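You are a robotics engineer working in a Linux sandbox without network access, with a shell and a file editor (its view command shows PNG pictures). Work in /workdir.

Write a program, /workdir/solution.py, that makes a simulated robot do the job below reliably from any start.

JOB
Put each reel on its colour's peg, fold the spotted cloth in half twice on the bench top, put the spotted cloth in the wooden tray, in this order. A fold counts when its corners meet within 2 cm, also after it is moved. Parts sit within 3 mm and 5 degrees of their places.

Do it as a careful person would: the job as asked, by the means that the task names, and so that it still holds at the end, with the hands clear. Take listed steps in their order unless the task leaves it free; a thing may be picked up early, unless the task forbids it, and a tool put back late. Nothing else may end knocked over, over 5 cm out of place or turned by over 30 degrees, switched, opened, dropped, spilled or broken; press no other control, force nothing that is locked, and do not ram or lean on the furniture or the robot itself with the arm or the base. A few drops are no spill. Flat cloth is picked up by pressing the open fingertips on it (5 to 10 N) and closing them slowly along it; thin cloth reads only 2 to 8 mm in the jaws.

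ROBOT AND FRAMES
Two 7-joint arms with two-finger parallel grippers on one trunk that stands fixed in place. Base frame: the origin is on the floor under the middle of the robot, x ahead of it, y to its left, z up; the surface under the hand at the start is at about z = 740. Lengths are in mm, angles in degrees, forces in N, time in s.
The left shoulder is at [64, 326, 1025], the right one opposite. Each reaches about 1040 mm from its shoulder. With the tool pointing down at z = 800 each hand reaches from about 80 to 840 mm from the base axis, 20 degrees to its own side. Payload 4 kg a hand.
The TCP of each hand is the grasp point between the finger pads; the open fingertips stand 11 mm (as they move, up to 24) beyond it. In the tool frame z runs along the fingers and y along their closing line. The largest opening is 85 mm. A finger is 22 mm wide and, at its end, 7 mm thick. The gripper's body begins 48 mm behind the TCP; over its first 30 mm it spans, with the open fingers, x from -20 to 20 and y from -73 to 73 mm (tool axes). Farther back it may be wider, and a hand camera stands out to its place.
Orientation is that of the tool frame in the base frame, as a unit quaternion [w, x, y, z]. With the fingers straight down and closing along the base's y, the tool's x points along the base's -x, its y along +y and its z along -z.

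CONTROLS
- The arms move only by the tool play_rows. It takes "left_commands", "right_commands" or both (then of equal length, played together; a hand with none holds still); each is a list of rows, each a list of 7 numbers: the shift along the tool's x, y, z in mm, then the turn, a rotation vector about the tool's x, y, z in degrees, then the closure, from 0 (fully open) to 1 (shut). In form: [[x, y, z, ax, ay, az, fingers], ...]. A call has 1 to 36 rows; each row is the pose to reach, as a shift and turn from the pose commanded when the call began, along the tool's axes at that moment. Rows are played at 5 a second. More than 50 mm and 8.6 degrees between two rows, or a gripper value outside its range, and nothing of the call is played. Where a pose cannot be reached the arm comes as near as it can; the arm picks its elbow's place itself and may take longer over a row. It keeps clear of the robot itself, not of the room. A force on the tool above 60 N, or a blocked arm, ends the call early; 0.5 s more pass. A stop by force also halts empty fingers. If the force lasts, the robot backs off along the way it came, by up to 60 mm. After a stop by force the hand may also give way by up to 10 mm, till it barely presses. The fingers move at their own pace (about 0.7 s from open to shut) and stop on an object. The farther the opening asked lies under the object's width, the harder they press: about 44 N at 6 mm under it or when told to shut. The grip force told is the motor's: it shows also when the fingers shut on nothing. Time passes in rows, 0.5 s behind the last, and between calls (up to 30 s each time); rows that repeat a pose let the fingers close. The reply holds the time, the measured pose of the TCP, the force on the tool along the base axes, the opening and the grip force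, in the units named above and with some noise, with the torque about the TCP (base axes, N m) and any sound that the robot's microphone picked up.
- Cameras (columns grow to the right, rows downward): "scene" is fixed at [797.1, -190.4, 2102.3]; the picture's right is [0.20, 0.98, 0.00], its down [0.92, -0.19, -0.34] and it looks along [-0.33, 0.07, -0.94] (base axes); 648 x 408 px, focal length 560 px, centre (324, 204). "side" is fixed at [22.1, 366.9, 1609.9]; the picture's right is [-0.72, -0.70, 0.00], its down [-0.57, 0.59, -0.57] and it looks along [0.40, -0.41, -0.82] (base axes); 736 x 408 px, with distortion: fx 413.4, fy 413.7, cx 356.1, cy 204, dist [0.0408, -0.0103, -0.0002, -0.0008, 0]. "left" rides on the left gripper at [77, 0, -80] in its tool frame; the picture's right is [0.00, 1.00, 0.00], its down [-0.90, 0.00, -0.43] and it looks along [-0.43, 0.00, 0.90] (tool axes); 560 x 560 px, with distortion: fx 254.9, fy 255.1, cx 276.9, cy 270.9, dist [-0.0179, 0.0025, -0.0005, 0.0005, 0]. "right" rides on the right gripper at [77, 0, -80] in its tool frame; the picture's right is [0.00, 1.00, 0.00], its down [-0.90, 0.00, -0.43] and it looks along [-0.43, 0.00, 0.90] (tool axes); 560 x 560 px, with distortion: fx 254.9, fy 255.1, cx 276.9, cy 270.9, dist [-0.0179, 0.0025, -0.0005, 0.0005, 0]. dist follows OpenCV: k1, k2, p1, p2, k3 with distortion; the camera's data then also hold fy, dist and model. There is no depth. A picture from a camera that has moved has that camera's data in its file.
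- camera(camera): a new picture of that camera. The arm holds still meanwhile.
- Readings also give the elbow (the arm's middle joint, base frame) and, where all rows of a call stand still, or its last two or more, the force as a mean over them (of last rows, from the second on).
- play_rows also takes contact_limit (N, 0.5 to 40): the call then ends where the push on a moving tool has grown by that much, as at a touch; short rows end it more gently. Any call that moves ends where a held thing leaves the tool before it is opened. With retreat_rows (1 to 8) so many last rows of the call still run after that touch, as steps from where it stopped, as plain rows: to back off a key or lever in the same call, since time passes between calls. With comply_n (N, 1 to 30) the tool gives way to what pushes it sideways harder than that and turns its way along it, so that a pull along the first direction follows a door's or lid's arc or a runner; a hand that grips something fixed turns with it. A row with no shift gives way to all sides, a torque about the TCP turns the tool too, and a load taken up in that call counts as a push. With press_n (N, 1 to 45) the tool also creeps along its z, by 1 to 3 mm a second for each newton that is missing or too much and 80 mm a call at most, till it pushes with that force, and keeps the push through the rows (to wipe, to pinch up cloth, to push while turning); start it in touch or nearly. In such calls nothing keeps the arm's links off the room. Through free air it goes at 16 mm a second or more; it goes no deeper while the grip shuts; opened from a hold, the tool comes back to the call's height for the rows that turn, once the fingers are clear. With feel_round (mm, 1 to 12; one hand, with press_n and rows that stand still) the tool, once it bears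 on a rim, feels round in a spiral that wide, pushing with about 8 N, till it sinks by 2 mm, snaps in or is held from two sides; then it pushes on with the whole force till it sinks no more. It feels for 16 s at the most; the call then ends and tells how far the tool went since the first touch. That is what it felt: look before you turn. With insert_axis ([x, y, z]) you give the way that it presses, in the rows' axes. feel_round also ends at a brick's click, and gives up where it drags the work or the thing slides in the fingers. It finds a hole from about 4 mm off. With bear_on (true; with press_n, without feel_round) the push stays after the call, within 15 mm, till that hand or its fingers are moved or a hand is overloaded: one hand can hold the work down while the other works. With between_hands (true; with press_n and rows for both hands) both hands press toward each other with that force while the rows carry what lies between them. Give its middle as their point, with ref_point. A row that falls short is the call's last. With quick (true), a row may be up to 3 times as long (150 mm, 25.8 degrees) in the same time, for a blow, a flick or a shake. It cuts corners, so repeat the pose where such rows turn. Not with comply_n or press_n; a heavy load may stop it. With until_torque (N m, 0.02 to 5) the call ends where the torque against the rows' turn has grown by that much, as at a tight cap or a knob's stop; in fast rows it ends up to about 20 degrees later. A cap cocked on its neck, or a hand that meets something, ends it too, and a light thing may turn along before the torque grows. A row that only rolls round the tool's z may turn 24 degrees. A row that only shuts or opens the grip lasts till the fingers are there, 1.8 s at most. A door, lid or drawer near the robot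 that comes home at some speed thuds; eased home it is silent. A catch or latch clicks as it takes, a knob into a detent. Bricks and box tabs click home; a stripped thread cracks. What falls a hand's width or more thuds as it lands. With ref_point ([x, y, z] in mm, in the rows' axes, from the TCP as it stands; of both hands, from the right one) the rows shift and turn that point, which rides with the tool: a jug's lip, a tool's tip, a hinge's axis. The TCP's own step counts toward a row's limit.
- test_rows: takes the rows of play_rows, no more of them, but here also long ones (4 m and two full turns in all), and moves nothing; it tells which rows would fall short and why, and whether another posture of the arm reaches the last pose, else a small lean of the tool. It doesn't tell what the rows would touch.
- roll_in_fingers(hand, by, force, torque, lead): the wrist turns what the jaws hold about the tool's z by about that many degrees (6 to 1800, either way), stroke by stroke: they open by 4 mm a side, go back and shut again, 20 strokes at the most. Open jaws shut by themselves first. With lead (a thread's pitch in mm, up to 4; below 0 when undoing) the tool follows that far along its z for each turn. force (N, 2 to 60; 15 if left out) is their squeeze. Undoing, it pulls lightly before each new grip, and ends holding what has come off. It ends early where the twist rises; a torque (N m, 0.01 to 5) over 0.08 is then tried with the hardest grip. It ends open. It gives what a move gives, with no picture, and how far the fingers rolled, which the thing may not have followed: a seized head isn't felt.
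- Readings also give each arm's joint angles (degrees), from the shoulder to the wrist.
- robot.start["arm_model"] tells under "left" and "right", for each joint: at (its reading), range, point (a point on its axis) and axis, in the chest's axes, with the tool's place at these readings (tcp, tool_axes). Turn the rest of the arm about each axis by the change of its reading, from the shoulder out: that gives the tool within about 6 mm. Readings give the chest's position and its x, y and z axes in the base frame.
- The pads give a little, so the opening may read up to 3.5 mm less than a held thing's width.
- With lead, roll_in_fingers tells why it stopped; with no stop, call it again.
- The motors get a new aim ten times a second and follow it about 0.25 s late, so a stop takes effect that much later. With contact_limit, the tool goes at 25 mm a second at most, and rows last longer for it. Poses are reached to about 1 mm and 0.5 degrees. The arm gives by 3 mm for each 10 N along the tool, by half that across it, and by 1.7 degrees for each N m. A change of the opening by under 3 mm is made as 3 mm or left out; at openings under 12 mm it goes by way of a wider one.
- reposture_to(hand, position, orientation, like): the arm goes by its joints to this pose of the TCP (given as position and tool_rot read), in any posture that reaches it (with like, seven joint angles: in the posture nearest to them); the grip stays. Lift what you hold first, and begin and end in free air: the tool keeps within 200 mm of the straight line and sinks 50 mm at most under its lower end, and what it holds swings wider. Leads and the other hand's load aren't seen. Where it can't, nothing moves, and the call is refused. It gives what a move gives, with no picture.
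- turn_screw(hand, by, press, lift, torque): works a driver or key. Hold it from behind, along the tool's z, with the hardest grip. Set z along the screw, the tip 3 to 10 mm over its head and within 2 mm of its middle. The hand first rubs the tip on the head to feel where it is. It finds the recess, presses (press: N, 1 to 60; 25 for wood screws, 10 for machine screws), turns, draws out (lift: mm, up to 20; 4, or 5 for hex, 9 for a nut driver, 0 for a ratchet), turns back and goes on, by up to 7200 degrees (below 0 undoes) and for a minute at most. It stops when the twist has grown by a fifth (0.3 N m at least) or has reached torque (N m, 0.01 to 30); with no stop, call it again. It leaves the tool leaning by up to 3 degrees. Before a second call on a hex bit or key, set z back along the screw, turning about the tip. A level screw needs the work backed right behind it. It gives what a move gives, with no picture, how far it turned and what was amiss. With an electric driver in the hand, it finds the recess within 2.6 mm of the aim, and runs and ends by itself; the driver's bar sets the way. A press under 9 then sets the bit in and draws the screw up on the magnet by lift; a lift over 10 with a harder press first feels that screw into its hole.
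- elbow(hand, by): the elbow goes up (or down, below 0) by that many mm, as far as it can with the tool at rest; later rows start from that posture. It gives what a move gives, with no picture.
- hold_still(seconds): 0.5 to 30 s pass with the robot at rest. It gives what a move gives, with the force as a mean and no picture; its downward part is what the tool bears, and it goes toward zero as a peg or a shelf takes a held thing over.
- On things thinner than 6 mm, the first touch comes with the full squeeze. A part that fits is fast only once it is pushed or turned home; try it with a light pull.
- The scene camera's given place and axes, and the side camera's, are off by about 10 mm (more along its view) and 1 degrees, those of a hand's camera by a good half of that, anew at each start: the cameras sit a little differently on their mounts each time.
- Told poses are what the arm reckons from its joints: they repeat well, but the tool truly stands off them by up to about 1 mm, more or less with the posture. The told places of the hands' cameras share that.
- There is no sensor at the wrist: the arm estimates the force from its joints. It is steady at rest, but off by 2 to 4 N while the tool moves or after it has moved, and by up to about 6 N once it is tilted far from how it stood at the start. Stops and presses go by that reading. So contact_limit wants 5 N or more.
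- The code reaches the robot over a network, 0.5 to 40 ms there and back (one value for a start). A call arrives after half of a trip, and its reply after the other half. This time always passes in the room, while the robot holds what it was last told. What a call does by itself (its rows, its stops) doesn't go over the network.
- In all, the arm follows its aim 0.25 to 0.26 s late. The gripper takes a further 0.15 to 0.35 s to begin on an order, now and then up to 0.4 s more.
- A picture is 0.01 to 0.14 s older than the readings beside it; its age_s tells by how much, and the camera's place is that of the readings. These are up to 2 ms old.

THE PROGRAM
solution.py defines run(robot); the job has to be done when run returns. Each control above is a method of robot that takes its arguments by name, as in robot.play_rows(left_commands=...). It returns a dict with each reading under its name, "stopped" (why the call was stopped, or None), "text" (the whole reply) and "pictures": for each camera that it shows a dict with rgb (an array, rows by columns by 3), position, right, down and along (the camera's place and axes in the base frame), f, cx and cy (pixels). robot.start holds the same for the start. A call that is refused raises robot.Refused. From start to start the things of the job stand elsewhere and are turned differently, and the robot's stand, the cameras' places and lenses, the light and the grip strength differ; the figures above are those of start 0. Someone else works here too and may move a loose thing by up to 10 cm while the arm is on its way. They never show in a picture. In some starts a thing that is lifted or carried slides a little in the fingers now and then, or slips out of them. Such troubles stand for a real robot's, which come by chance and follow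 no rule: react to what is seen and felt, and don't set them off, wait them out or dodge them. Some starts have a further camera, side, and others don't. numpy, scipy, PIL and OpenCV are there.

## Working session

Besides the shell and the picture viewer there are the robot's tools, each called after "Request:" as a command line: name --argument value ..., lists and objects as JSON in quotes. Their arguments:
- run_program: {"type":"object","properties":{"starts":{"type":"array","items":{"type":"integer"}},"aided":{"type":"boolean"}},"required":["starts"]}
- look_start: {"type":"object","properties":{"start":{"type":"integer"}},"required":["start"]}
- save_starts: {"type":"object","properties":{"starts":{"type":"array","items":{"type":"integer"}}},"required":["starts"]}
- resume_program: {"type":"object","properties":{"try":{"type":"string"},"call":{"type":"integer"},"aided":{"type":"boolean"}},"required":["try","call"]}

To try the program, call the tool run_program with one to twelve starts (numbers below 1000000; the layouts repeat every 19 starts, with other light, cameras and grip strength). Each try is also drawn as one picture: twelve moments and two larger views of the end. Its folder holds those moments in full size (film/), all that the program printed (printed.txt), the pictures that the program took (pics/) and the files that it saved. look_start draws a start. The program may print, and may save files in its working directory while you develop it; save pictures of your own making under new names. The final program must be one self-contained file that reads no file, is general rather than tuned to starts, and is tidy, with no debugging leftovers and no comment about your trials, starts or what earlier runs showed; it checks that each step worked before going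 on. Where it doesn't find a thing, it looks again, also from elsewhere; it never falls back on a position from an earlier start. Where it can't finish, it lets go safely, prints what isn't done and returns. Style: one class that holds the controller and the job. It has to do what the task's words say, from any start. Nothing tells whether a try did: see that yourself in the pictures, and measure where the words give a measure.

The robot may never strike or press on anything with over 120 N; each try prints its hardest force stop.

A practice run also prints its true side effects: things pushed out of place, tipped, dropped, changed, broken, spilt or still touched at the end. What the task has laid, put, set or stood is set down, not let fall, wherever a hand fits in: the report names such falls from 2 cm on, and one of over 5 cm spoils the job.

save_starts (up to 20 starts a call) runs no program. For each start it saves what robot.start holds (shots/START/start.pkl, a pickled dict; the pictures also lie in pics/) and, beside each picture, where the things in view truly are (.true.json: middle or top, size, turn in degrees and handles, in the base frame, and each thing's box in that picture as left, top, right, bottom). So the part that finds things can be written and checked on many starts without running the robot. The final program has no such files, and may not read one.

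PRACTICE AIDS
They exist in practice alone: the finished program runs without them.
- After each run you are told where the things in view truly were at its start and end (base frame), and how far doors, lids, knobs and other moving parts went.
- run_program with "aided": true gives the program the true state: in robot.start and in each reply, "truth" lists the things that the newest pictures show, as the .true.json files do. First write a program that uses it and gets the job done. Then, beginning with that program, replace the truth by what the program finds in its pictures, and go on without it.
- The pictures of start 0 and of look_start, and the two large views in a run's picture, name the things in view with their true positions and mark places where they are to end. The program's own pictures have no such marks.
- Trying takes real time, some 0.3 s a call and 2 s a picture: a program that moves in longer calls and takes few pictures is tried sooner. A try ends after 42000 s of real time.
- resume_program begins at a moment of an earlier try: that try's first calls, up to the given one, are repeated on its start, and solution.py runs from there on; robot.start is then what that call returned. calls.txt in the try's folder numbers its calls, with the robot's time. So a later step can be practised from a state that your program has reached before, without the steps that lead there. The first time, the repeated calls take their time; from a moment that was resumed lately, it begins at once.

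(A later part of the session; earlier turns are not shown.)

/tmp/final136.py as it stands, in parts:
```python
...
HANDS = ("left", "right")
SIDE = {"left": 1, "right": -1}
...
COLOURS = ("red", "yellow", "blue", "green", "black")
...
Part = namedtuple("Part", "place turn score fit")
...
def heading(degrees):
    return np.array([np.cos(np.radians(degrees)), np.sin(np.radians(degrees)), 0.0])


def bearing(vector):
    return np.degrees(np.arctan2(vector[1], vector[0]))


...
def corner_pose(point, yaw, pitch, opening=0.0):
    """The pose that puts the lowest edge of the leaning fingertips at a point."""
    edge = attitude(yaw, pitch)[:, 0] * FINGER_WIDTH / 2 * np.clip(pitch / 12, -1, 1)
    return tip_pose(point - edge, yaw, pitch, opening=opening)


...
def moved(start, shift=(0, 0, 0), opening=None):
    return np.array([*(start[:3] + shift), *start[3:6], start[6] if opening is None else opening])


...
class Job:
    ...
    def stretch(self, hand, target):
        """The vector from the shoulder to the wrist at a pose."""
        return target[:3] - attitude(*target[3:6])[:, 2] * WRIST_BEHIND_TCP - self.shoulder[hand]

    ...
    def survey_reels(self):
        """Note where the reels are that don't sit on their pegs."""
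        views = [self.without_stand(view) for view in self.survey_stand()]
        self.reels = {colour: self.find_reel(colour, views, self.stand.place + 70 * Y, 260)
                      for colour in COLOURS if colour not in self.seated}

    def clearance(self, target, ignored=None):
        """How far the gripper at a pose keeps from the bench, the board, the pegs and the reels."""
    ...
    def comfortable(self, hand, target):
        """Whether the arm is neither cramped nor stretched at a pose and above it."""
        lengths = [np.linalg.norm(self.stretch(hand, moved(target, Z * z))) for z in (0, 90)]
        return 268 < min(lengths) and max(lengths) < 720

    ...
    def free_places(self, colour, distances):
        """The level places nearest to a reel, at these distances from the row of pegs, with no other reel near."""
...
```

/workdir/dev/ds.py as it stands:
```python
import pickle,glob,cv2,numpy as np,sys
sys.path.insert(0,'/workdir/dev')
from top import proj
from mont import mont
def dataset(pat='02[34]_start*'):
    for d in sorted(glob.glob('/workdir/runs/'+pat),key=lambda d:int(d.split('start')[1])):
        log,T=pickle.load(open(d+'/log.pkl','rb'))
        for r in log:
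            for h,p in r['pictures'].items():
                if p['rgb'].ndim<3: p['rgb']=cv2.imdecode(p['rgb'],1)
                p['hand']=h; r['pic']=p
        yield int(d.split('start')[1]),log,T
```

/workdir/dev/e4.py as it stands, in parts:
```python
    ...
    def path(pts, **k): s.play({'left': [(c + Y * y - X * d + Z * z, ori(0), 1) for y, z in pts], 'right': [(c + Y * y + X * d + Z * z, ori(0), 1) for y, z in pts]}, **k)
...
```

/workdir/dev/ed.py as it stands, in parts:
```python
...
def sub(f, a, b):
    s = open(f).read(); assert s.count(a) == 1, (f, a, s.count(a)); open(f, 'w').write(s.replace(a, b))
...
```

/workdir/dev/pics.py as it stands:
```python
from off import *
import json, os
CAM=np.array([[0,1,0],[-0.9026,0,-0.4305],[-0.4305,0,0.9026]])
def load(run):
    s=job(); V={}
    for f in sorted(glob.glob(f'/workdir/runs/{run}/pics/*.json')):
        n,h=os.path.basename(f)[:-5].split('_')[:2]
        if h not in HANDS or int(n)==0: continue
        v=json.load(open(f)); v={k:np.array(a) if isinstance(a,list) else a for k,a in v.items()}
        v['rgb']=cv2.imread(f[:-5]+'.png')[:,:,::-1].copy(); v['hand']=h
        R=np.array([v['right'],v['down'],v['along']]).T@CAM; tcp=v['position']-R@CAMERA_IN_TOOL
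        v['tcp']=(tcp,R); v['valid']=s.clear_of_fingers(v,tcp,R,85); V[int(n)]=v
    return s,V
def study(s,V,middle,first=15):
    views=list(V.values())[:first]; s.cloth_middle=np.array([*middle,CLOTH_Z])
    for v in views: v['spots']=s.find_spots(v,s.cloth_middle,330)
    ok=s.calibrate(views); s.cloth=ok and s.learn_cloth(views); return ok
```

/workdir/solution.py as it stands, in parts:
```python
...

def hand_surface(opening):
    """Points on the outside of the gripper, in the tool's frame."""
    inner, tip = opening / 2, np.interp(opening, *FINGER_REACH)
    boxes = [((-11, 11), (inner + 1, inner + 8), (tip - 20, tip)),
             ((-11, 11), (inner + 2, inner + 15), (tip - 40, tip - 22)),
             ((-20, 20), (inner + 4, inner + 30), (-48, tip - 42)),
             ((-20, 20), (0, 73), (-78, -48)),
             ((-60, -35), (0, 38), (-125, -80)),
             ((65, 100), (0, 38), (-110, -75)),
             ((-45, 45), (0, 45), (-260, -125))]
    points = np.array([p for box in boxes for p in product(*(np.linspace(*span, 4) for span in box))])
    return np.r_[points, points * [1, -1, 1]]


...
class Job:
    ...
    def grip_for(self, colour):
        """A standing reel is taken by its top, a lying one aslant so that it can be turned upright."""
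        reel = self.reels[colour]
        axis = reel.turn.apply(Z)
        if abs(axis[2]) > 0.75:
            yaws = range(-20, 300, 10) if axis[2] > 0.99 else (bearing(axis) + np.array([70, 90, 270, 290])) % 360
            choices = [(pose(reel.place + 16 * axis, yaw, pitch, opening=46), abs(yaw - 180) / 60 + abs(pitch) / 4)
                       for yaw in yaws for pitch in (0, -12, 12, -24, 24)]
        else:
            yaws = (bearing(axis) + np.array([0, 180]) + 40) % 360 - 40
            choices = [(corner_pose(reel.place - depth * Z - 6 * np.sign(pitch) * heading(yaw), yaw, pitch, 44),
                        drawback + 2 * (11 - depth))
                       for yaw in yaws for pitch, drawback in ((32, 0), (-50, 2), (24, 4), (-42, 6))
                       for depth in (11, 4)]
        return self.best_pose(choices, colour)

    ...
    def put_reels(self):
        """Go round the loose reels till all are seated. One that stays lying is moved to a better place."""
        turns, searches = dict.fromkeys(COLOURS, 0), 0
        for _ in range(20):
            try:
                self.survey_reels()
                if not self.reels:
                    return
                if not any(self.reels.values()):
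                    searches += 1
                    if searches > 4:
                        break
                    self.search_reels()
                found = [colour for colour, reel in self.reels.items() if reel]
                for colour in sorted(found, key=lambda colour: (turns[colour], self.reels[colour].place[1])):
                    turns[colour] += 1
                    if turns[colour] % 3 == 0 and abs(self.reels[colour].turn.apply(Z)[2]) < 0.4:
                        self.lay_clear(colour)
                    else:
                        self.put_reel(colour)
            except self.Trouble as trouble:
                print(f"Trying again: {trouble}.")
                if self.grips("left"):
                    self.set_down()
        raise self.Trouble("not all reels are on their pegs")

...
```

```bash
cd /workdir && sed -n 1260,1580p solution.py
```

```text
        for _ in range(3):
            self.go({hand: moved(self.here(hand), Z * 2, 0) for hand in grips}, settle=3)
            if min(self.state[hand + "_grip_force"] for hand in grips) > 9:
                break
        self.check_hold(grips)

    def check_hold(self, hands):
        if min(map(self.width, hands)) < 0.35:
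            raise self.Trouble("the cloth is not in the fingers")

    def let_go(self, hand, opening, shift):
        """Open a little and draw the fingers off the crease."""
        self.go({hand: moved(self.aim[hand], opening=opening)}, settle=1)
        self.go({hand: moved(self.aim[hand], shift)}, step=11)
        self.go({hand: self.within_reach(hand, moved(self.aim[hand], Z * 80))})

    def set_down(self):
        """Lower whatever the hands hold, open them and take them up."""
        shut = [hand for hand in HANDS if self.grips(hand)]
        if shut:
            drop = min(self.here(hand)[2] for hand in shut) - BENCH_Z - 45
            self.play({hand: moved(self.here(hand), -Z * max(drop, 0)) for hand in shut}, step=10, contact_limit=10)
            self.play({hand: moved(self.here(hand), opening=self.width(hand) + 20) for hand in shut}, settle=1)
        for hand in HANDS:
            here = self.here(hand)
            if here[2] < CARRY_Z or hand in shut:
                back = moved(here, -40 * attitude(*here[3:6])[:, 2])
                self.play({hand: [back, self.within_reach(hand, moved(back, Z * 80))]}, step=15)

    # ------------------------------------------------------------------ the first fold

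    def carry_ridge(self, way, half, **options):
        """Carry the cloth's middle line, held at both ends, through (middle, yaw) pairs."""
        self.go({hand: [self.leaning(hand, point - SIDE[hand] * half * heading(yaw), yaw) for point, yaw in way]
                 for hand in HANDS}, **options)
        self.check_hold(HANDS)

    def pinch_middle_line(self):
        spots, cloth = self.top_layer(self.look_down("right", self.cloth_middle, 330, (-110, -20)), CLOTH_Z)
        middle, ahead = at_height(cloth.corners.mean(0), BENCH_Z), unit(cloth.corners[3] - cloth.corners[0])
        self.cloth_middle = middle
        if np.ptp(spots @ across(ahead)) < 210:
            raise self.Trouble("the cloth does not lie open")
        middle = middle - RIDGE_ASIDE * across(ahead)
        ends = [edge_point(cloth.outline, middle, way) - RIDGE_INSET * way for way in (-ahead, ahead)]
        grips = {hand: tip_pose(end, bearing(ahead), opening=RIDGE_OPENING) for hand, end in zip(HANDS, ends)}
        self.pinch(self.approach(cloth.spots, grips, CLOTH_Z))

    def fold_once(self):
        """Lift the cloth by the ends of its middle line and lay it down, the crease on the left.

        The left hand keeps hold of the crease's near end, whose place on the bench is given.
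        """
        near, far = (at_height(self.here(hand), BENCH_Z) for hand in HANDS)
        middle, half, yaw = (near + far) / 2, np.linalg.norm(far - near) / 2, bearing(far - near)
        length, top = FIRST_LAY[0][-1], FIRST_LAY[1][0]
        end = np.array([max(self.stand.place[0] - 15, 490), self.board_edge() - 65, BENCH_Z])
        start = end - length * Y
        self.carry_ridge([(middle + Z * z, yaw) for z in (40, top)], half, step=18)
        self.carry_ridge([(middle + (start - middle) * t + Z * (top + 12 * min(1, 3 * t)), yaw * (1 - t))
                          for t in np.linspace(0.2, 1, 5)], half, step=25, settle=3)
        self.carry_ridge([(start + Y * d + Z * np.interp(d, *FIRST_LAY), 0) for d in np.linspace(0, length, 22)],
                         half, step=30)
        self.let_go("right", 16, Z * 32 + Y * 15)
        held = self.slide_strip(end - half * X)
        self.cloth_middle = held + [half, -PACKET_HALF[1], 0]
        _, top = self.top_layer(self.look_down("right", self.cloth_middle, 260, (-100,)), LAYER_Z[1], 220)
        # The lower corners lie where the top ones would, mirrored in the crease, whose far end is less well known.
        gaps = (top.corners[[0, 3], 1] + top.corners[[1, 2], 1]) - 2 * (held[1] + RIDGE_OPENING / 2)
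        if np.abs(gaps / [1, 2]).max() > WORST_GAP:
            raise self.Trouble("the corners of the first fold do not meet")
        return held

    def slide_strip(self, held):
        """Press on the strip and slide it ahead till the right arm has room at its near hem. Gives the held end."""
        needs = [self.room_ahead("right", clamp_pose(held + point - 8 * Y)) for point in CLAMP_WAY]
        shift = max(490 - held[0], *needs) * X
        self.touch_down({"right": corner_pose(held + STRIP_PRESS, 0, 12, 70)})
        self.go({"left": self.leaning("left", held + shift + 11 * Z, 0), "right": moved(self.here("right"), shift)},
                step=16)
        self.go({"right": moved(self.here("right"), Z * 60)}, step=20)
        self.check_hold(["left"])
        return held + shift

    # ------------------------------------------------------------------ the second fold

    def tent_corner(self, held):
        """Where the corners lie that end the raised hem."""
        for shift in (0, 30, 60):
            view = self.look_from("right", pose(held + [20 + shift, -200, 130 + shift], -100, -22, 15))
            spots = self.find_spots(view, held + [40, -90, 0], 130, LAYER_Z[1])
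            if len(spots):
                outline = self.outline(view, spots, LAYER_Z[1], 65)
                corner = self.corner_of(outline, held + TENT_CORNER, np.array([X, Y]))
                if corner is not None and np.linalg.norm(corner - held - TENT_CORNER) < 35:
                    return at_height(corner, BENCH_Z)
        return held + TENT_CORNER

    def clamp_hem(self, held):
        """Raise the near hem by the held end of the crease, run a finger under it to the corners, and clamp both.

        Gives the clamp's place on the bench.
        """
        tent = [tip_pose(held + t * np.array([0, -5, TENT_HEIGHT]), 0, 0, -45 * t, 0) for t in (0.3, 0.6, 1)]
        self.go({"left": tent}, step=15, settle=3)
        self.check_hold(["left"])
        for attempts_left in (2, 1, 0):
            shift = self.tent_corner(held) - held - TENT_CORNER
            points = [held + point + shift * share for point, share in zip(CLAMP_WAY, (0.5, 0.5, 0.5, 1))]
            way = [clamp_pose(point) for point in points]
            self.go({"right": way[:2]}, settle=2)
            self.go({"right": way[2]}, step=11, settle=1)
            self.go({"right": way[3]}, step=11, settle=1)
            self.go({"right": clamp_pose(points[3] + [2, -2, 3], opening=0)}, least=6, settle=4)
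            if self.width("right") > TWO_LAYERS or not attempts_left:
                break
            self.go({"right": way[3]}, least=3, settle=2)
            self.go({"right": [clamp_pose(points[3] - 55 * X), moved(way[0], Z * 50)]}, step=11)
        self.check_hold(HANDS)
        return at_height(points[3], BENCH_Z)

    def hem_poses(self, point, slope, yaw=0.0, opening=0):
        """Both hands' poses that hold the hem, the clamp's tips at a point, the cloth sloping down toward a yaw."""
        crease = point + HEM_SPAN * across(heading(yaw)) - HEM_BACK * attitude(yaw, 90 - slope)[:, 2]
        pitch, roll, skew = (np.interp(point[2] - BENCH_Z, (14, 70, 125), angles) for angles in HEM_ANGLES)
        return {"left": tip_pose(crease, yaw, pitch, roll, opening),
                "right": tip_pose(point, yaw - 90, skew, 90 - slope, opening)}

    def hem_paths(self, origin, way, yaw=0.0):
        poses = [self.hem_poses(origin + heading(yaw) * ahead + Z * height, slope, yaw) for ahead, height, slope in way]
        return {hand: np.array([pair[hand] for pair in poses]) for hand in HANDS}

    def carry_hem(self, origin, way, yaw=0.0, **options):
        self.go(self.hem_paths(origin, way, yaw), **options)
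        self.check_hold(HANDS)

    def lift_hem(self, origin):
        """Lift the hem till the strip hangs. On the way the clamp leans as its wrist needs it to."""
        for lean in (-25, -35, -45, -12, 0, 15):
            paths = self.hem_paths(origin, HEM_LIFT)
            paths["right"][:-1, 4] += lean
            if self.can_reach(paths, 20, 7):
                break
        self.go(paths, step=20)
        self.check_hold(HANDS)

    def fold_again(self, held):
        """Hang the strip from its near hem, lay its lower half down, and bring the hem back onto the other one."""
        self.lift_hem(self.clamp_hem(held))
        start = np.array([max(self.stand.place[0] - 110, 400), self.board_edge() - 230, BENCH_Z])
        start += X * max(0, self.room_ahead("right", self.hem_poses(start + [60, -10, 40], 52, HEM_LEAD)["right"]))
        self.carry_hem(start, [(0, 292, 70)], step=25, settle=4)
        self.carry_hem(start, SECOND_DRAG, step=25, settle=2)
        self.cloth_middle = start + [130, 50, 0]
        _, lower = self.top_layer([self.snap("right")], LAYER_Z[1], 100)
        yaw = bearing(lower.corners[2] - lower.corners[3]) - 90 + HEM_LEAD
        axes = np.array([heading(yaw), across(heading(yaw))])
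        goal = at_height(lower.corners[3], BENCH_Z) + (CORNER_GOAL - CLAMPED_CORNER) @ axes
        self.carry_hem(goal, SECOND_LAY[:2], yaw, step=18)
        self.carry_hem(goal, SECOND_LAY[2:], yaw, step=10, settle=2)
        self.cloth_middle = goal + [70, 45, 0]
        slope, opening, back, up = RELEASE
        self.go(self.hem_poses(goal + Z * 14, slope, yaw))
        self.go(self.hem_poses(goal + Z * 16, slope, yaw, opening), settle=1)
        self.go({"left": moved(self.aim["left"], -45 * attitude(*self.aim["left"][3:6])[:, 2]),
                 "right": moved(self.aim["right"], [-back, 0, up])}, step=10)
        self.go({hand: moved(self.aim[hand], [10, SIDE[hand] * 30, 100]) for hand in HANDS})
        self.park("left")
        gap = flat(self.look_at_packet().corner - lower.corners[3])
        if np.linalg.norm(gap) > WORST_GAP:
            raise self.Trouble("the corners of the second fold do not meet")

    # ------------------------------------------------------------------ into the tray

    def look_at_packet(self):
        """Find the twice folded cloth by the spots of its top quarter."""
        spots, top = self.top_layer(self.look_down("right", self.cloth_middle, 240, (-90, -180)), LAYER_Z[2], 240)
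        ahead = heading(bearing(top.corners[2] - top.corners[1]) + CREASE_SKEW)
        axes = np.array([ahead, across(ahead)])
        tip = at_height(top.corners.mean(0), BENCH_Z) - TIP_ROUNDING @ axes
        self.cloth_middle = tip - PACKET_HALF @ axes
        return Packet(spots, tip, ahead, top.corners[1])

    def slide_packet(self, packet, middle, inward):
        """Press on the packet, turn its crease to face inward and slide it to a place. Its layers move as one."""
        start = tip_pose(at_height(self.cloth_middle, middle[2] + 5), bearing(packet.ahead) - 90, opening=76)
        self.touch_down(self.approach(packet.spots, {"right": start}, LAYER_Z[2]))
        start = self.here("right")
        end = pose(at_height(middle, start[2]), bearing(inward) - 90, opening=76)
        stop = self.play({"right": [pose((start[:3] + end[:3]) / 2, *end[3:]), end]}, step=12, turn=5, press_n=7)
        self.go({"right": moved(self.here("right"), Z * 40)}, step=15)
        self.cloth_middle = at_height(self.here("right"), BENCH_Z)
        if stop:
            raise self.Trouble(f"the cloth does not slide ({stop})")

    def tip_grip(self, tip, ahead):
        """The left hand's pose that pinches the packet's folded tip; it leans outward as far as the reach allows."""
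        outward = unit(ahead + across(ahead))
        middle = tip + (TIP_OPENING / 2 - TIP_DEPTH) * outward + 3 * Z
        poses = [tip_pose(middle, bearing(outward) + 270, 0, roll, TIP_OPENING) for roll in range(-7, 1)]
        return next((p for p in poses if np.linalg.norm(self.stretch("left", p)) < 712), poses[-1])

    def packet_station(self, inward):
        """Where the packet is taken up: on the bench, in line with the tray, and in both hands' reach."""
        y = self.board_edge() - 125
        x = self.tray.place[0] + (y - self.tray.place[1]) * inward[0] / inward[1]
        least = np.array([max(self.bench_edge() + PACKET_HALF[1] - 5, 350), y + 25, BENCH_Z])
        tip = PACKET_HALF @ np.array([inward, across(inward)])
        for station in np.linspace([max(x, self.bench_edge() + 110, 350), y, BENCH_Z], least, 20):
            if np.linalg.norm(self.stretch("left", self.tip_grip(station + tip, inward))) < 695:
                break
        return station

    def clamp_packet(self, packet):
        """Raise the packet by its folded tip, clamp all its layers at the last crease, and let the tip go."""
        spots, tip, ahead, _ = packet
        grip, outward = self.tip_grip(tip, ahead), unit(ahead + across(ahead))
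        pinched = tip - TIP_DEPTH * outward
        self.park("right")
        self.pinch(self.approach(spots, {"left": grip}, LAYER_Z[2]), -outward * TIP_OPENING / 2)
        self.go({"left": tip_pose(pinched + TIP_HEIGHT * Z, grip[3], 18, 5, 0)}, step=12, settle=2)
        self.check_hold(["left"])
        self.locate_tray()
        nose, angles = tip - PACKET_HALF[1] * across(ahead) + 12 * Z, NOSE_ATTITUDE + [bearing(ahead), 0, 0]
        way = [clamp_pose(nose + out * ahead + up * Z, angles, NOSE_OPENING) for out, up in NOSE_WAY]
        self.go({"right": way[:2]}, settle=2)
        self.go({"right": way[2]}, step=11, settle=1)
        self.go({"right": clamp_pose(nose + NOSE_WAY[2][0] * ahead + 4 * Z, angles, 0)}, least=7, settle=4)
        if FOUR_LAYERS[0] < self.width("right") < FOUR_LAYERS[1]:
            self.go({"left": tip_pose(pinched + 48 * Z, grip[3], 18, 0, 0)}, step=10)
            self.let_go("left", 24, 40 * Z + 10 * outward)
            self.park("left")
            return
        self.go({"right": way[2]}, least=4, settle=2)
        self.go({"right": way[1::-1]}, step=15)
        self.go({"left": tip_pose(tip + 14 * Z, grip[3], 0, -15, 0)}, step=10)
        self.let_go("left", 24, 30 * Z + 20 * outward)
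        raise self.Trouble("the clamp did not take the cloth's crease cleanly")

    def trail_packet(self):
        """Trail the packet behind the clamp, over the rim, into the tray."""
        inward = self.tray.turn.apply(-Y)
        goal = at_height(self.tray.place, BENCH_Z) + NOSE_IN_TRAY @ np.array([inward, across(inward)])
        point, axes = self.measured("right")
        start = at_height(point + FINGER_REACH[1][0] * axes[:, 2], BENCH_Z)
        length, yaw = (goal - start) @ inward, bearing(inward) - 90
        way = []
        for left in np.linspace(length - 20, 0, 20):
            aside = (start - goal + length * inward) * np.interp(left, (200, length), (0, 1))
            roll = np.interp(left, (0, 110), (NOSE_ROLL, NOSE_ATTITUDE[2]))
            way.append(tip_pose(goal - left * inward + aside + Z * np.interp(left, *OVER_RIM), yaw, 0, roll, 0))
        for part in (way[:8], way[8:15], way[15:]):
            self.go({"right": part}, step=18)
            self.cloth_middle = at_height(self.here("right"), BENCH_Z) - PACKET_HALF[0] * inward
            self.check_hold(["right"])
        self.let_go("right", 22, 34 * Z + 26 * inward)

    def lay_in_tray(self):
        for _ in range(8):
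            try:
                self.park("left")
                self.locate_tray()
                packet, inward = self.look_at_packet(), self.tray.turn.apply(-Y)
                offset = self.tray.turn.inv().apply(self.cloth_middle - self.tray.place)[:2]
                if np.abs(offset).max() < 30:
                    return
                station = self.packet_station(inward)
                if np.abs(offset).max() < 90:
                    self.slide_packet(packet, at_height(self.tray.place + 6 * inward, TRAY_FLOOR_Z), inward)
                elif np.linalg.norm(station - self.cloth_middle) > 20 or packet.ahead @ inward < 0.99:
                    self.slide_packet(packet, station, inward)
                else:
                    self.clamp_packet(packet)
                    self.trail_packet()
            except self.Trouble as trouble:
                print(f"Trying again: {trouble}.")
                self.set_down()
        raise self.Trouble("the cloth is not in the tray")

    # ------------------------------------------------------------------ the whole job

    def fold_cloth(self):
        for _ in range(4):
            try:
                self.unwind("left")
                self.park("left")
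                self.pinch_middle_line()
                return self.fold_again(self.fold_once())
            except self.Trouble as trouble:
                print(f"Trying again: {trouble}.")
                self.set_down()
        raise self.Trouble("the cloth could not be folded")

    def place_reels(self):
        self.study_cloth()
        self.locate_stand()
        self.seat_stand()
        self.put_reels()

    def work(self):
        steps = [("the reels on their pegs", self.place_reels), ("the cloth folded twice", self.fold_cloth),
                 ("the cloth in the tray", self.lay_in_tray)]
        try:
            while steps:
                steps[0][1]()
                del steps[0]
        except (self.Trouble, self.robot.Refused) as trouble:
            self.set_down()
            print(f"Stopped: {trouble}. Not done: {', '.join(name for name, _ in steps)}.")
        else:
            print("Done.")


def run(robot):
    Job(robot).work()
```

```bash
cd /workdir && ls runs/137_start270/pics | tr '\n' ' ' | cut -c1-1500; echo; grep -n "" runs/137_start270/calls.txt | sed -n 215,330p | cut -c1-170
```

```text
000_left.json 000_left.png 000_right.json 000_right.png 000_scene.json 000_scene.png 000_side.json 000_side.png 011_right.json 011_right.png 014_right.json 014_right.png 018_right.json 018_right.png 021_right.json 021_right.png 024_right.json 024_right.png 028_right.json 028_right.png 031_right.json 031_right.png 035_right.json 035_right.png 048_left.json 048_left.png 051_left.json 051_left.png 054_left.json 054_left.png 058_left.json 058_left.png 061_left.json 061_left.png 065_left.json 065_left.png 068_left.json 068_left.png 072_left.json 072_left.png 076_left.json 076_left.png 079_left.json 079_left.png 083_left.json 083_left.png 086_left.json 086_left.png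 107_left.json 107_left.png 110_left.json 110_left.png 114_left.json 114_left.png 126_left.json 126_left.png 129_left.json 129_left.png 133_left.json 133_left.png 136_left.json 136_left.png 139_left.json 139_left.png 143_left.json 143_left.png 148_left.json 148_left.png 163_left.json 163_left.png 173_left.json 173_left.png 176_left.json 176_left.png 179_left.json 179_left.png 184_left.json 184_left.png 203_left.json 203_left.png 207_left.json 207_left.png 210_left.json 210_left.png 213_left.json 213_left.png 218_left.json 218_left.png 331_left.json 331_left.png 334_left.json 334_left.png 338_left.json 338_left.png 342_left.json 342_left.png 355_left.json 355_left.png 358_left.json 358_left.png 361_left.json 361_left.png 366_left.json 366_left.png 384_left.json 384_left.png 398_left.json 398_left.png 412_left.json 412_left

215:215 295.7 s play_rows
216:216 296.4 s play_rows
217:217 297.4 s play_rows
218:218 298.7 s play_rows
219:219 299.4 s play_rows
220:220 300.4 s play_rows
221:221 301.7 s play_rows
222:222 302.4 s play_rows
223:223 303.4 s play_rows
224:224 304.6 s play_rows
225:225 305.3 s play_rows
226:226 306.3 s play_rows
227:227 307.5 s play_rows
228:228 308.2 s play_rows
229:229 309.2 s play_rows
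230:230 310.5 s play_rows
231:231 311.2 s play_rows
232:232 312.1 s play_rows
233:233 313.4 s play_rows
234:234 314.1 s play_rows
235:235 315.1 s play_rows
236:236 316.3 s play_rows
237:237 317.1 s play_rows
238:238 318.1 s play_rows
239:239 319.3 s play_rows
240:240 320.0 s play_rows
241:241 320.9 s play_rows
242:242 322.2 s play_rows
243:243 322.9 s play_rows
244:244 323.9 s play_rows
245:245 325.1 s play_rows
246:246 325.8 s play_rows
247:247 326.7 s play_rows
248:248 328.0 s play_rows
249:249 328.7 s play_rows
250:250 329.6 s play_rows
251:251 330.9 s play_rows
252:252 331.6 s play_rows
253:253 332.6 s play_rows
254:254 333.9 s play_rows
255:255 334.6 s play_rows
256:256 335.5 s play_rows
257:257 336.8 s play_rows
258:258 337.5 s play_rows
259:259 338.4 s play_rows
260:260 339.8 s play_rows
261:261 340.5 s play_rows
262:262 341.4 s play_rows
263:263 342.6 s play_rows
264:264 343.3 s play_rows
265:265 344.2 s play_rows
266:266 345.5 s play_rows
267:267 346.2 s play_rows
268:268 347.1 s play_rows
269:269 348.3 s play_rows
270:270 349.1 s play_rows
271:271 350.0 s play_rows
272:272 351.3 s play_rows
273:273 352.0 s play_rows
274:274 352.9 s play_rows
275:275 354.2 s play_rows
276:276 354.9 s play_rows
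277:277 355.8 s play_rows
278:278 357.1 s play_rows
279:279 357.8 s play_rows
280:280 358.7 s play_rows
281:281 359.9 s play_rows
282:282 360.6 s play_rows
283:283 361.6 s play_rows
284:284 362.9 s play_rows
285:285 363.7 s play_rows
286:286 364.6 s play_rows
287:287 365.8 s play_rows
288:288 366.6 s play_rows
289:289 366.9 s test_rows
290:290 368.7 s play_rows
291:291 369.5 s play_rows
292:292 369.5 s test_rows
293:293 373.0 s play_rows
294:294 373.0 s camera
295:295 373.0 s test_rows
296:296 376.6 s play_rows
297:297 376.6 s camera
298:298 376.6 s test_rows
299:299 380.1 s play_rows
300:300 380.2 s camera
301:301 384.4 s test_rows
302:302 387.3 s play_rows
303:303 388.4 s play_rows
304:304 388.4 s camera
305:305 390.1 s play_rows
306:306 392.4 s play_rows
307:307 393.3 s play_rows
308:308 393.7 s test_rows
309:309 397.8 s play_rows
310:310 400.4 s play_rows
311:311 401.9 s play_rows
312:312 403.4 s play_rows
313:313 404.1 s play_rows
314:314 404.1 s test_rows
315:315 406.0 s play_rows
316:316 406.0 s camera
317:317 406.1 s test_rows
318:318 409.6 s play_rows
319:319 409.6 s camera
320:320 409.6 s test_rows
321:321 413.2 s play_rows
322:322 413.2 s camera
323:323 418.0 s test_rows
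324:324 422.7 s play_rows
325:325 423.8 s play_rows
326:326 423.8 s camera
327:327 425.0 s play_rows
328:328 427.2 s play_rows
329:329 428.2 s play_rows
330:330 428.2 s test_rows
```

View /workdir/runs/137_start270/film.png

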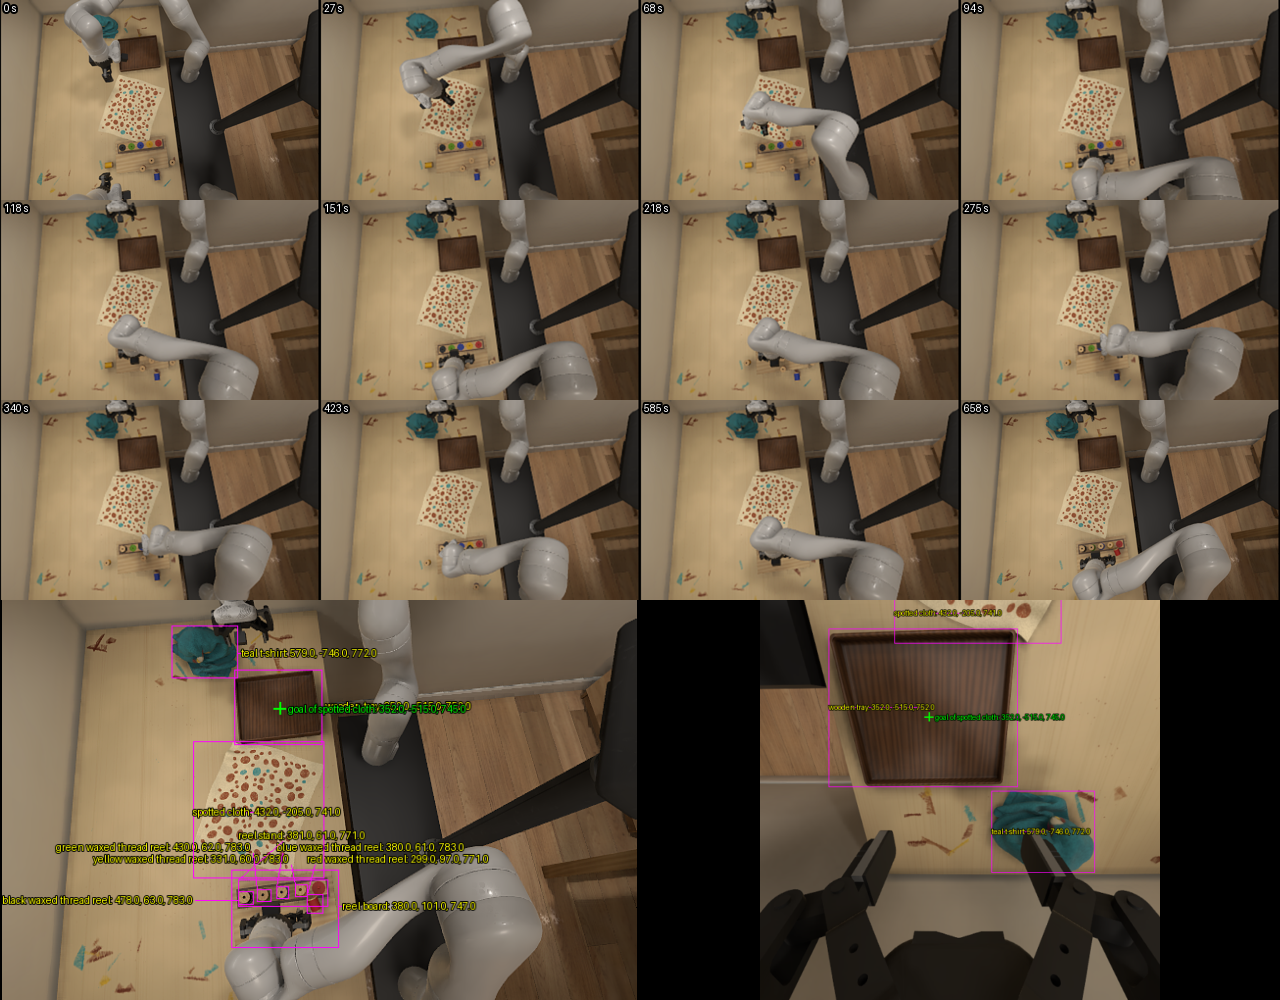

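```bash
cd /workdir && ls runs/137_start270/pics | grep png | tail -30 | tr '\n' ' '; cat dev/sheet.py; cat dev/emb2.py; cat mk.sh; cat src/x_w.py | head -120
```

```text
469_left.png 472_left.png 475_left.png 478_left.png 481_left.png 484_left.png 487_left.png 490_left.png 493_left.png 497_left.png 500_left.png 503_left.png 506_left.png 509_left.png 512_left.png 515_left.png 518_left.png 521_left.png 525_left.png 528_left.png 531_left.png 534_left.png 537_left.png 540_left.png 543_left.png 546_left.png 549_left.png 553_left.png 556_left.png 559_left.png import sys,cv2,numpy as np,glob
run=sys.argv[1]; ims=[]
for n in sys.argv[2:]:
    f=glob.glob(f'/workdir/runs/{run}/pics/{int(n):03d}_*.png')[0]; im=cv2.resize(cv2.imread(f),(400,400)); cv2.putText(im,n,(5,20),0,0.7,(0,255,255),2); ims.append(im)
while len(ims)%4: ims.append(ims[0]*0)
cv2.imwrite('/workdir/view/a.png',np.vstack([np.hstack(ims[i:i+4]) for i in range(0,len(ims),4)]))
import sys; sys.path.insert(0,'/workdir/dev')
from pics import *
run=sys.argv[1]; mid,stand,tray=map(eval,sys.argv[2:5])
s,V=load(run); study(s,V,mid); c=[np.array(a) for a in s.cloth]; c[1]=c[1][::2]
print('EMB =',dict(mount={h:np.round(m,3).tolist() for h,m in s.mount.items()},cloth=[np.round(a,1).tolist() for a in c],stand=[*stand,763],tray=[*tray,765]))
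#!/bin/bash
# usage: mk.sh experiment [extra python]
cd /workdir; cat src/*.py dev/dbg.py dev/lib.py dev/$1.py > solution.py; echo "$2" >> solution.py; python3 -m py_compile solution.pycat: src/x_w.py: No such file or directory
```

```bash
cd /workdir && python3 - <<'E'
import cv2, numpy as np
ims=[cv2.imread(f'runs/137_start270/pics/{n}_left.png') for n in (553,556,559)]
ims=[cv2.resize(i[60:420,40:520],None,fx=1.3,fy=1.3) for i in ims]
cv2.imwrite('view/a.png',np.vstack([np.hstack(ims[:2]),np.hstack([ims[2],ims[2]*0])]))
E
cat dev/x_w.py; cat dev/pics.py; cat dev/dbg.py | head -80; cat dev/ed.py
```

```text
class W(Dbg):
    def gap(s, turn=0):
        C = truth(s)[0]; g = max(np.linalg.norm(a - b) for a, b in combinations(C, 2))
        return f"G{g:.0f}{I(carried(C[[0, 2, 3]] - C[1], np.exp(-1j * np.radians(turn)), 0)[:, :2])}"
    def note(s, tag, *a):
        p = lambda *t: print(*t, end=' ')
        if tag == 'hold': s.ws.append(min(a[0]))
        if tag == 'tent': s.log[-1]['tag'] = tag; s.log[-1]['held'] = a[1]
        if tag == 'shift': C = truth(s)[0]; p('T' + I((C[0] - a[0] - TENT_CORNER)[:2]) + I(a[1][:2]))
        if tag == 'lean2' and a[0] != -25: p('lean', a[0])
        if tag == 'lean' and (a[0] > 4 or s.stand.place[2] > DISC_Z + 2): p('S', round(a[0]), round(s.stand.place[2] - DISC_Z, 1))
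        if tag == 'fold1': C = truth(s)[0]; p('F1' + I((C[[1, 2]] - C[[0, 3]])[:, :2]) + '~' + I(a[0]))
        if tag == 'drag': C = truth(s)[0]; p('e' + I((C[[2, 3]] - a[1].corners[3])[:, :2]), 'b%.1f' % (bearing(a[1].corners[2] - a[1].corners[3]) - 90))
        if tag == 'packet':
            s.np = getattr(s, 'np', 0) + 1
            p(len(a[0]))
            if s.np == 1: p(s.gap(bearing(a[1])))
        if tag == 'ridge' and globals().get('RIDGE'): C = truth(s)[0]; print('R', I(C), I(s.here('left')[:3]), I(s.here('right')[:6])); s.snap('right'); s.snap('left')
        if tag in ('clamped', 'hang', 'drag', 'shift') and globals().get('STAGES'): C = truth(s)[0]; p('|' + tag, I(C[1] - C[0]), I(C[2] - C[3]))
        if tag == 'righted': p('righted', s.state['stopped'], s.width('left'), s.state['left_grip_force'], I(s.here('left')[:6]))
        if tag == 'lean' and globals().get('RES'): p('at', I(s.stand.place))
        if tag == 'again': p('A' + a[0])
        if tag == 'gap': p('~' + I(-a[0][:2]))
        if tag == 'snap' and globals().get('RES'): s.snap('right')
        if tag == 'nose': s.snap('right'); p('N', s.width('left'), s.width('right'))
        if tag == 'clamped': p('C', s.width('right'))
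        if tag == 'spread' and a[0] < 280: p('spread', round(a[0]))
        if tag == 'local' and abs(a[0][1]) < 150: p('L' + I(a[0]), s.gap())
        if tag == 'trail' and globals().get('RES'): s.snap('right'); p(s.gap(bearing(a[0])))
    def unwind(s, h):
        if s.cloth: print('U' + h[0], end=' ')
        Job.unwind(s, h)
    def put_reels(s):
        if globals().get('REELS', 0): Job.put_reels(s)
    def set_down(s):
        import sys, traceback; e = sys.exc_info()[1]
        if e: print([f.name + str(f.lineno) for f in traceback.extract_tb(e.__traceback__)[1:-1]], str(e)[:90], [l[:200] for l in s.state['text'].split('\n') if 'reach' in l])
        if globals().get('HALT', 1) and 'not where' not in str(e): raise SystemExit
        Job.set_down(s)
def run(robot):
    s = W(robot); s.ws = []
    if 'VARIANTS' in globals():
        key = round(float(np.dot(robot.start['pictures']['scene']['position'], [1, 3, 7])), 1)
        v = VARIANTS[KEYS.get(key, 0) % len(VARIANTS)]; print(str(v).replace("'", '').replace(' ', ''), end=' '); globals().update(v)
    try:
        if globals().get('RES'):
            s.aim['left'] = pose([0,0,0], 90, opening=s.width('left')); s.aim['right'] = pose([0,0,0], -90, opening=s.width('right'))
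            for h in HANDS: s.aim[h] = s.here(h)
            restore(s); exec(RES)
        else: s.work()
    except SystemExit: pass
    finally: s.dump(); print('wmin', min(s.ws, default=0))
from off import *
import json, os
CAM=np.array([[0,1,0],[-0.9026,0,-0.4305],[-0.4305,0,0.9026]])
def load(run):
    s=job(); V={}
    for f in sorted(glob.glob(f'/workdir/runs/{run}/pics/*.json')):
        n,h=os.path.basename(f)[:-5].split('_')[:2]
        if h not in HANDS or int(n)==0: continue
        v=json.load(open(f)); v={k:np.array(a) if isinstance(a,list) else a for k,a in v.items()}
        v['rgb']=cv2.imread(f[:-5]+'.png')[:,:,::-1].copy(); v['hand']=h
        R=np.array([v['right'],v['down'],v['along']]).T@CAM; tcp=v['position']-R@CAMERA_IN_TOOL
        v['tcp']=(tcp,R); v['valid']=s.clear_of_fingers(v,tcp,R,85); V[int(n)]=v
    return s,V
def study(s,V,middle,first=15):
    views=list(V.values())[:first]; s.cloth_middle=np.array([*middle,CLOTH_Z])
    for v in views: v['spots']=s.find_spots(v,s.cloth_middle,330)
    ok=s.calibrate(views); s.cloth=ok and s.learn_cloth(views); return ok
import pickle, time
np.set_printoptions(precision=1, suppress=True, linewidth=200)
class Dbg(Job):
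    "logs pictures and compares with the truth"
    def __init__(s, robot):
        if 'arm_model' not in robot.start: robot.start['arm_model'] = {h: {'point': [0, [60, 330 * SIDE[h], 0]]} for h in HANDS}
        super().__init__(robot); s.T = {}; s.log = []; s.take(robot.start)
    def take(s, r):
        s.now = {t['name'].replace(' waxed thread reel', ''): t for t in r.get('truth') or []}; s.T.update(s.now)
    def snap(s, hand):
        r = s.robot.camera(camera=hand); s.take(r)
        view = dict(r["pictures"][hand], hand=hand); view["valid"] = s.clear_of_fingers(view, *s.measured(hand), s.width(hand))
        s.log.append(dict({k: v for k, v in view.items() if k != 'valid'}, rgb=cv2.imencode('.png', view['rgb'])[1], truth=s.now, tcp=s.measured(hand), width=s.width(hand), clock=s.state['clock']))
        return view
    def play(s, paths, **k):
        stop = Job.play(s, paths, **k); import sys
        if stop == 'out of reach': print('OOR', {h: (s.here(h), s.aim[h], s.state[h + '_joint angles']) for h in paths}, [l[:160] for l in s.state['text'].split('\n') if 'reach' in l])
        s.__dict__.setdefault('trace', []).append((sys._getframe(2).f_code.co_name, {h: (s.here(h), s.state[h + '_joint angles'], s.width(h)) for h in HANDS}, stop, s.state['clock']))
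        return stop
    def dump(s):
        pickle.dump(dict(trace=s.__dict__.get('trace'), log=s.log, mount=s.mount, cloth=tuple(getattr(s, 'cloth', None) or ())), open('log.pkl', 'wb'))
    def err(s, c, part):
        if part is None: return 'NONE'
        if c not in s.T: return str(part.place)
        return f"{part.place - s.T[c]['centre']} {np.degrees(np.arccos(min(1,abs(part.turn.apply(Z)[2])))):.0f}/{s.T[c]['tilt']} {part.fit:.2f}"
import traceback as _tb
class _Trouble(Job.Trouble):
    def __init__(e, msg):
        Exception.__init__(e, msg + ' @' + '>'.join(f.name for f in _tb.extract_stack()[:-1] if f.filename.endswith('solution.py') and f.name not in ('run', 'work', 'place_reels', 'put_reels', '<module>')))
Job.Trouble = _Trouble
import re
def sub(f, a, b):
    s = open(f).read(); assert s.count(a) == 1, (f, a, s.count(a)); open(f, 'w').write(s.replace(a, b))
def method(f, name, text):
    s = open(f).read(); m = re.search(r'^    def %s\(.*?(?=^    def |^    # ---|^def |\Z)' % name, s, flags=re.S | re.M); assert m, name
    tail = s[m.end():]; open(f, 'w').write(s[:m.start()] + (text.strip('\n') + ('\n\n' if tail else '\n') if text else '') + tail)
H, T, B, C, D, E, F, G, M = ('/workdir/src/' + n + '.py' for n in 'a_head a_tools b_motion c_sight d_parts e_survey f_reels g_cloth h_main'.split())
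```

View /workdir/view/a.png

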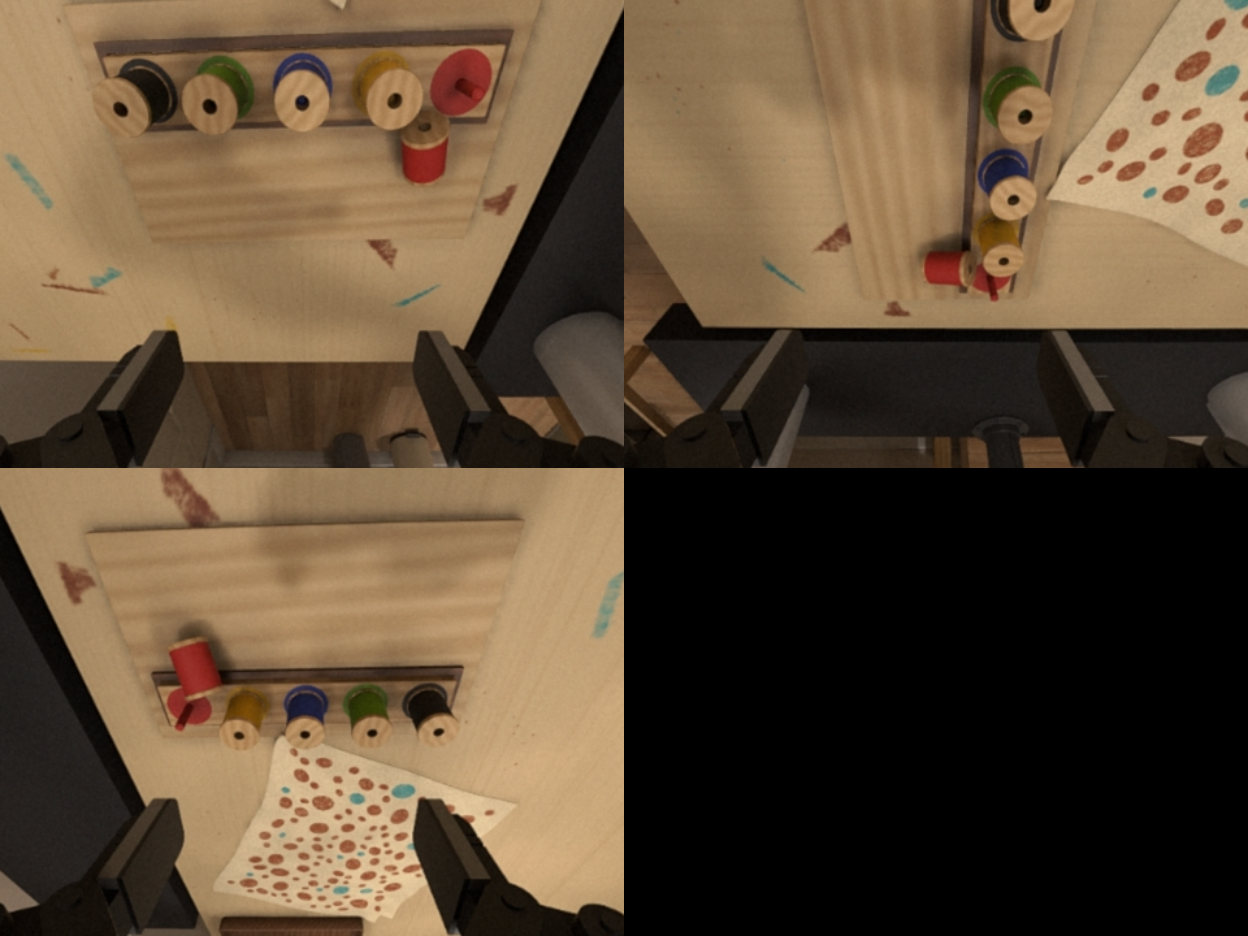

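```bash
cd /workdir && cat dev/off.py; cat > dev/t270.py <<'E'
import sys; sys.path.insert(0,'/workdir/dev')
from pics import *
s,V=load('137_start270'); print(study(s,V,(420,-163)))
s.shoulder={h:np.array([64,326.*SIDE[h],1025]) for h in HANDS}
s.can_reach=lambda *a,**k: True
s.stand=Part(np.array([381,61,763.3]),Rotation.identity(),0,0); s.frame=np.array([381,61,749.]); s.seated=list(COLOURS[1:])
s.views_around=lambda *a:[V[553],V[556],V[559]]
s.survey_reels(); r=s.reels['red']; print(s.stand.place,r.place,r.turn.apply(Z),r.fit,s.seated)
for f in (s.grip_for,s.any_grip):
    try: g=f('red'); print(f.__name__,g, s.clearance(g,'red'))
    except Exception as e: print(f.__name__,e)
print(s.free_places('red',[190]))
ax=r.turn.apply(Z)
for yaw in (bearing(ax) + np.array([0, 180]) + 40) % 360 - 40:
  for pitch in (32,-50,24,-42):
    for depth in (11,4):
      t=corner_pose(r.place - depth * Z - 6 * np.sign(pitch) * heading(yaw), yaw, pitch, 44)
      print(round(yaw),pitch,depth,s.comfortable('left',t),round(s.clearance(t,'red'),1),[round(np.linalg.norm(s.stretch('left',moved(t,Z*z)))) for z in (0,90)])
E
python3 dev/t270.py
```

```text
import sys,glob,time; sys.path.insert(0,'/workdir/dev')
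from ds import *
exec(''.join(open(f).read() for f in sorted(glob.glob('/workdir/src/*.py'))))
np.set_printoptions(precision=1, suppress=True, linewidth=170)
def job():
    s=Job.__new__(Job); s.mount={h:np.zeros(6) for h in HANDS}; return s
def view_of(r):
    v=dict(r['pic']); h=v['hand']; w,x,y,z=r['state'][h+'_tool_rot']
    v['tcp']=np.array(r['state'][h+'_position']); v['tool']=Rotation.from_quat([x,y,z,w]).as_matrix()
    v['valid']=job().clear_of_fingers(v,v['tcp'],v['tool'],r['state'][h+'_width']); return v
def logs(pat):
    for d in sorted(glob.glob('/workdir/runs/'+pat),key=lambda d:(d.split('/')[-1][:3],int(d.split('start')[1]))):
        try: L=pickle.load(open(d+'/log.pkl','rb'))
        except FileNotFoundError: continue
        s=job(); s.mount=L['mount']
        if L['cloth']: s.cloth=Cloth(*L['cloth']); s.cloth_middle=s.cloth.corners.mean(0)
        for v in L['log']:
            v['rgb']=cv2.imdecode(v['rgb'],1); v['valid']=s.clear_of_fingers(v,*v['tcp'],v['width'])
        yield int(d.split('start')[1]),s,L['log']
def draw(s,v,P,im=None,col=(255,0,0),r=1):
    im=v['rgb'][:,:,::-1].copy() if im is None else im
    for p in s.project(v,np.atleast_2d(P)): cv2.circle(im,tuple(p.round().astype(int).tolist()),r,col,-1)
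    return im
True
[380.1  60.3 761.9] [298.7  96.9 769.9] [ 0.3 -0.9  0.4] 0.8566474898374586 ['yellow', 'blue', 'green', 'black']
grip_for no room for the hand
any_grip [296.8 102.3 786.1 289.2 -11.    0.   43.3] 8.59823969422506
[array([320.1, 250.3, 740. ]), array([350.1, 250.3, 740. ]), array([380.1, 250.3, 740. ]), array([410.1, 250.3, 740. ]), array([440.1, 250.3, 740. ]), array([470.1, 250.3, 740. ]), array([500.1, 250.3, 740. ]), array([530.1, 250.3, 740. ]), array([560.1, 250.3, 740. ]), array([590.1, 250.3, 740. ])]
289 32 11 False 5.7 [191, 220]
289 32 4 False 12.0 [192, 224]
289 -50 11 True 0.0 [567, 568]
289 -50 4 True 0.0 [567, 568]
289 24 11 False 3.7 [223, 255]
289 24 4 False 10.1 [224, 259]
289 -42 11 True 0.0 [534, 539]
289 -42 4 True 0.0 [534, 540]
109 32 11 True 0.0 [489, 501]
109 32 4 True 0.0 [489, 502]
109 -50 11 False 10.2 [158, 159]
109 -50 4 False 14.2 [156, 161]
109 24 11 True 0.0 [451, 468]
109 24 4 True 0.0 [451, 470]
109 -42 11 False 8.2 [164, 181]
109 -42 4 False 13.2 [164, 184]
```

```bash
cd /workdir && python3 - <<'E'
import sys; sys.path.insert(0,'dev')
from ed import *
sub(F,"        if abs(axis[2]) > 0.75:\n","        if not lies(reel):\n")
sub(F,"if turns[colour] % 3 == 0 and abs(self.reels[colour].turn.apply(Z)[2]) < 0.4:","if turns[colour] % 3 == 0 and lies(self.reels[colour]):")
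sub(T,"def hand_surface(opening):",'''def lies(reel):
    """Whether a reel is on its side, flat or propped up, rather than on its end."""
    return abs(reel.turn.apply(Z)[2]) < 0.75


def hand_surface(opening):''')
E
diff -r /tmp/src136 src; tail -12 runs/137_start270/calls.txt; grep -n "def restore" -A14 dev/lib.py
python3 dev/emb2.py 137_start270 420,-163 381,61 352,-515 > /tmp/emb; ./mk.sh x_w "REELS=1; HALT=0; RES='''s.frame=s.stand.place-14*Z; s.seated=list(COLOURS[1:]); s.put_reels()'''" && cat /tmp/emb >> solution.py
```

```text
diff -r /tmp/src136/a_tools.py src/a_tools.py
167a168,172
> def lies(reel):
>     """Whether a reel is on its side, flat or propped up, rather than on its end."""
>     return abs(reel.turn.apply(Z)[2]) < 0.75
> 
> 
diff -r /tmp/src136/f_reels.py src/f_reels.py
74c74
<         if abs(axis[2]) > 0.75:
---
>         if not lies(reel):
348c348
<                     if turns[colour] % 3 == 0 and abs(self.reels[colour].turn.apply(Z)[2]) < 0.4:
---
>                     if turns[colour] % 3 == 0 and lies(self.reels[colour]):
500 643.7 s test_rows
501 647.2 s play_rows
502 647.3 s camera
503 649.8 s test_rows
504 650.9 s play_rows
505 650.9 s camera
506 650.9 s test_rows
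507 654.4 s play_rows
508 654.5 s camera
509 654.5 s test_rows
510 658.0 s play_rows
511 658.0 s camera
34:def restore(s):
35-    s.mount = {h: np.array(m) for h, m in EMB['mount'].items()}; s.cloth = Cloth(*map(np.array, EMB['cloth'])); s.reels = {}
36-    s.stand = Part(np.array(EMB['stand']), Rotation.identity(), 0, 0); s.tray = Part(np.array(EMB['tray']), Rotation.identity(), 0, 0)
37-    s.frame = s.stand.place - STAND_BASE * Z
38-    s.take(s.robot.camera(camera='scene')); s.cloth_middle = np.array(s.T['spotted cloth']['centre'])
39-def crease_gap(s, view, z=None):
40-    "silhouette's crease-end corner minus the top half's crease end, in the packet's axes (outward along the strip, toward crease one)"
41-    z = z or LAYER_Z[2]
42-    spots, top = s.top_layer([view], z, 240)
43-    ahead = unit(flat(top.corners[2] - top.corners[1])); side = unit(flat(top.corners[0] - top.corners[1]))
44-    m = (top.corners[0] + top.corners[1]) / 2
45-    O = s.outline(view, spots, z - 2, 70)
46-    e = edge_point(O, at_height(m + 30 * ahead - 20 * side, z - 2), -ahead)
47-    return float((e - m) @ -ahead)
```

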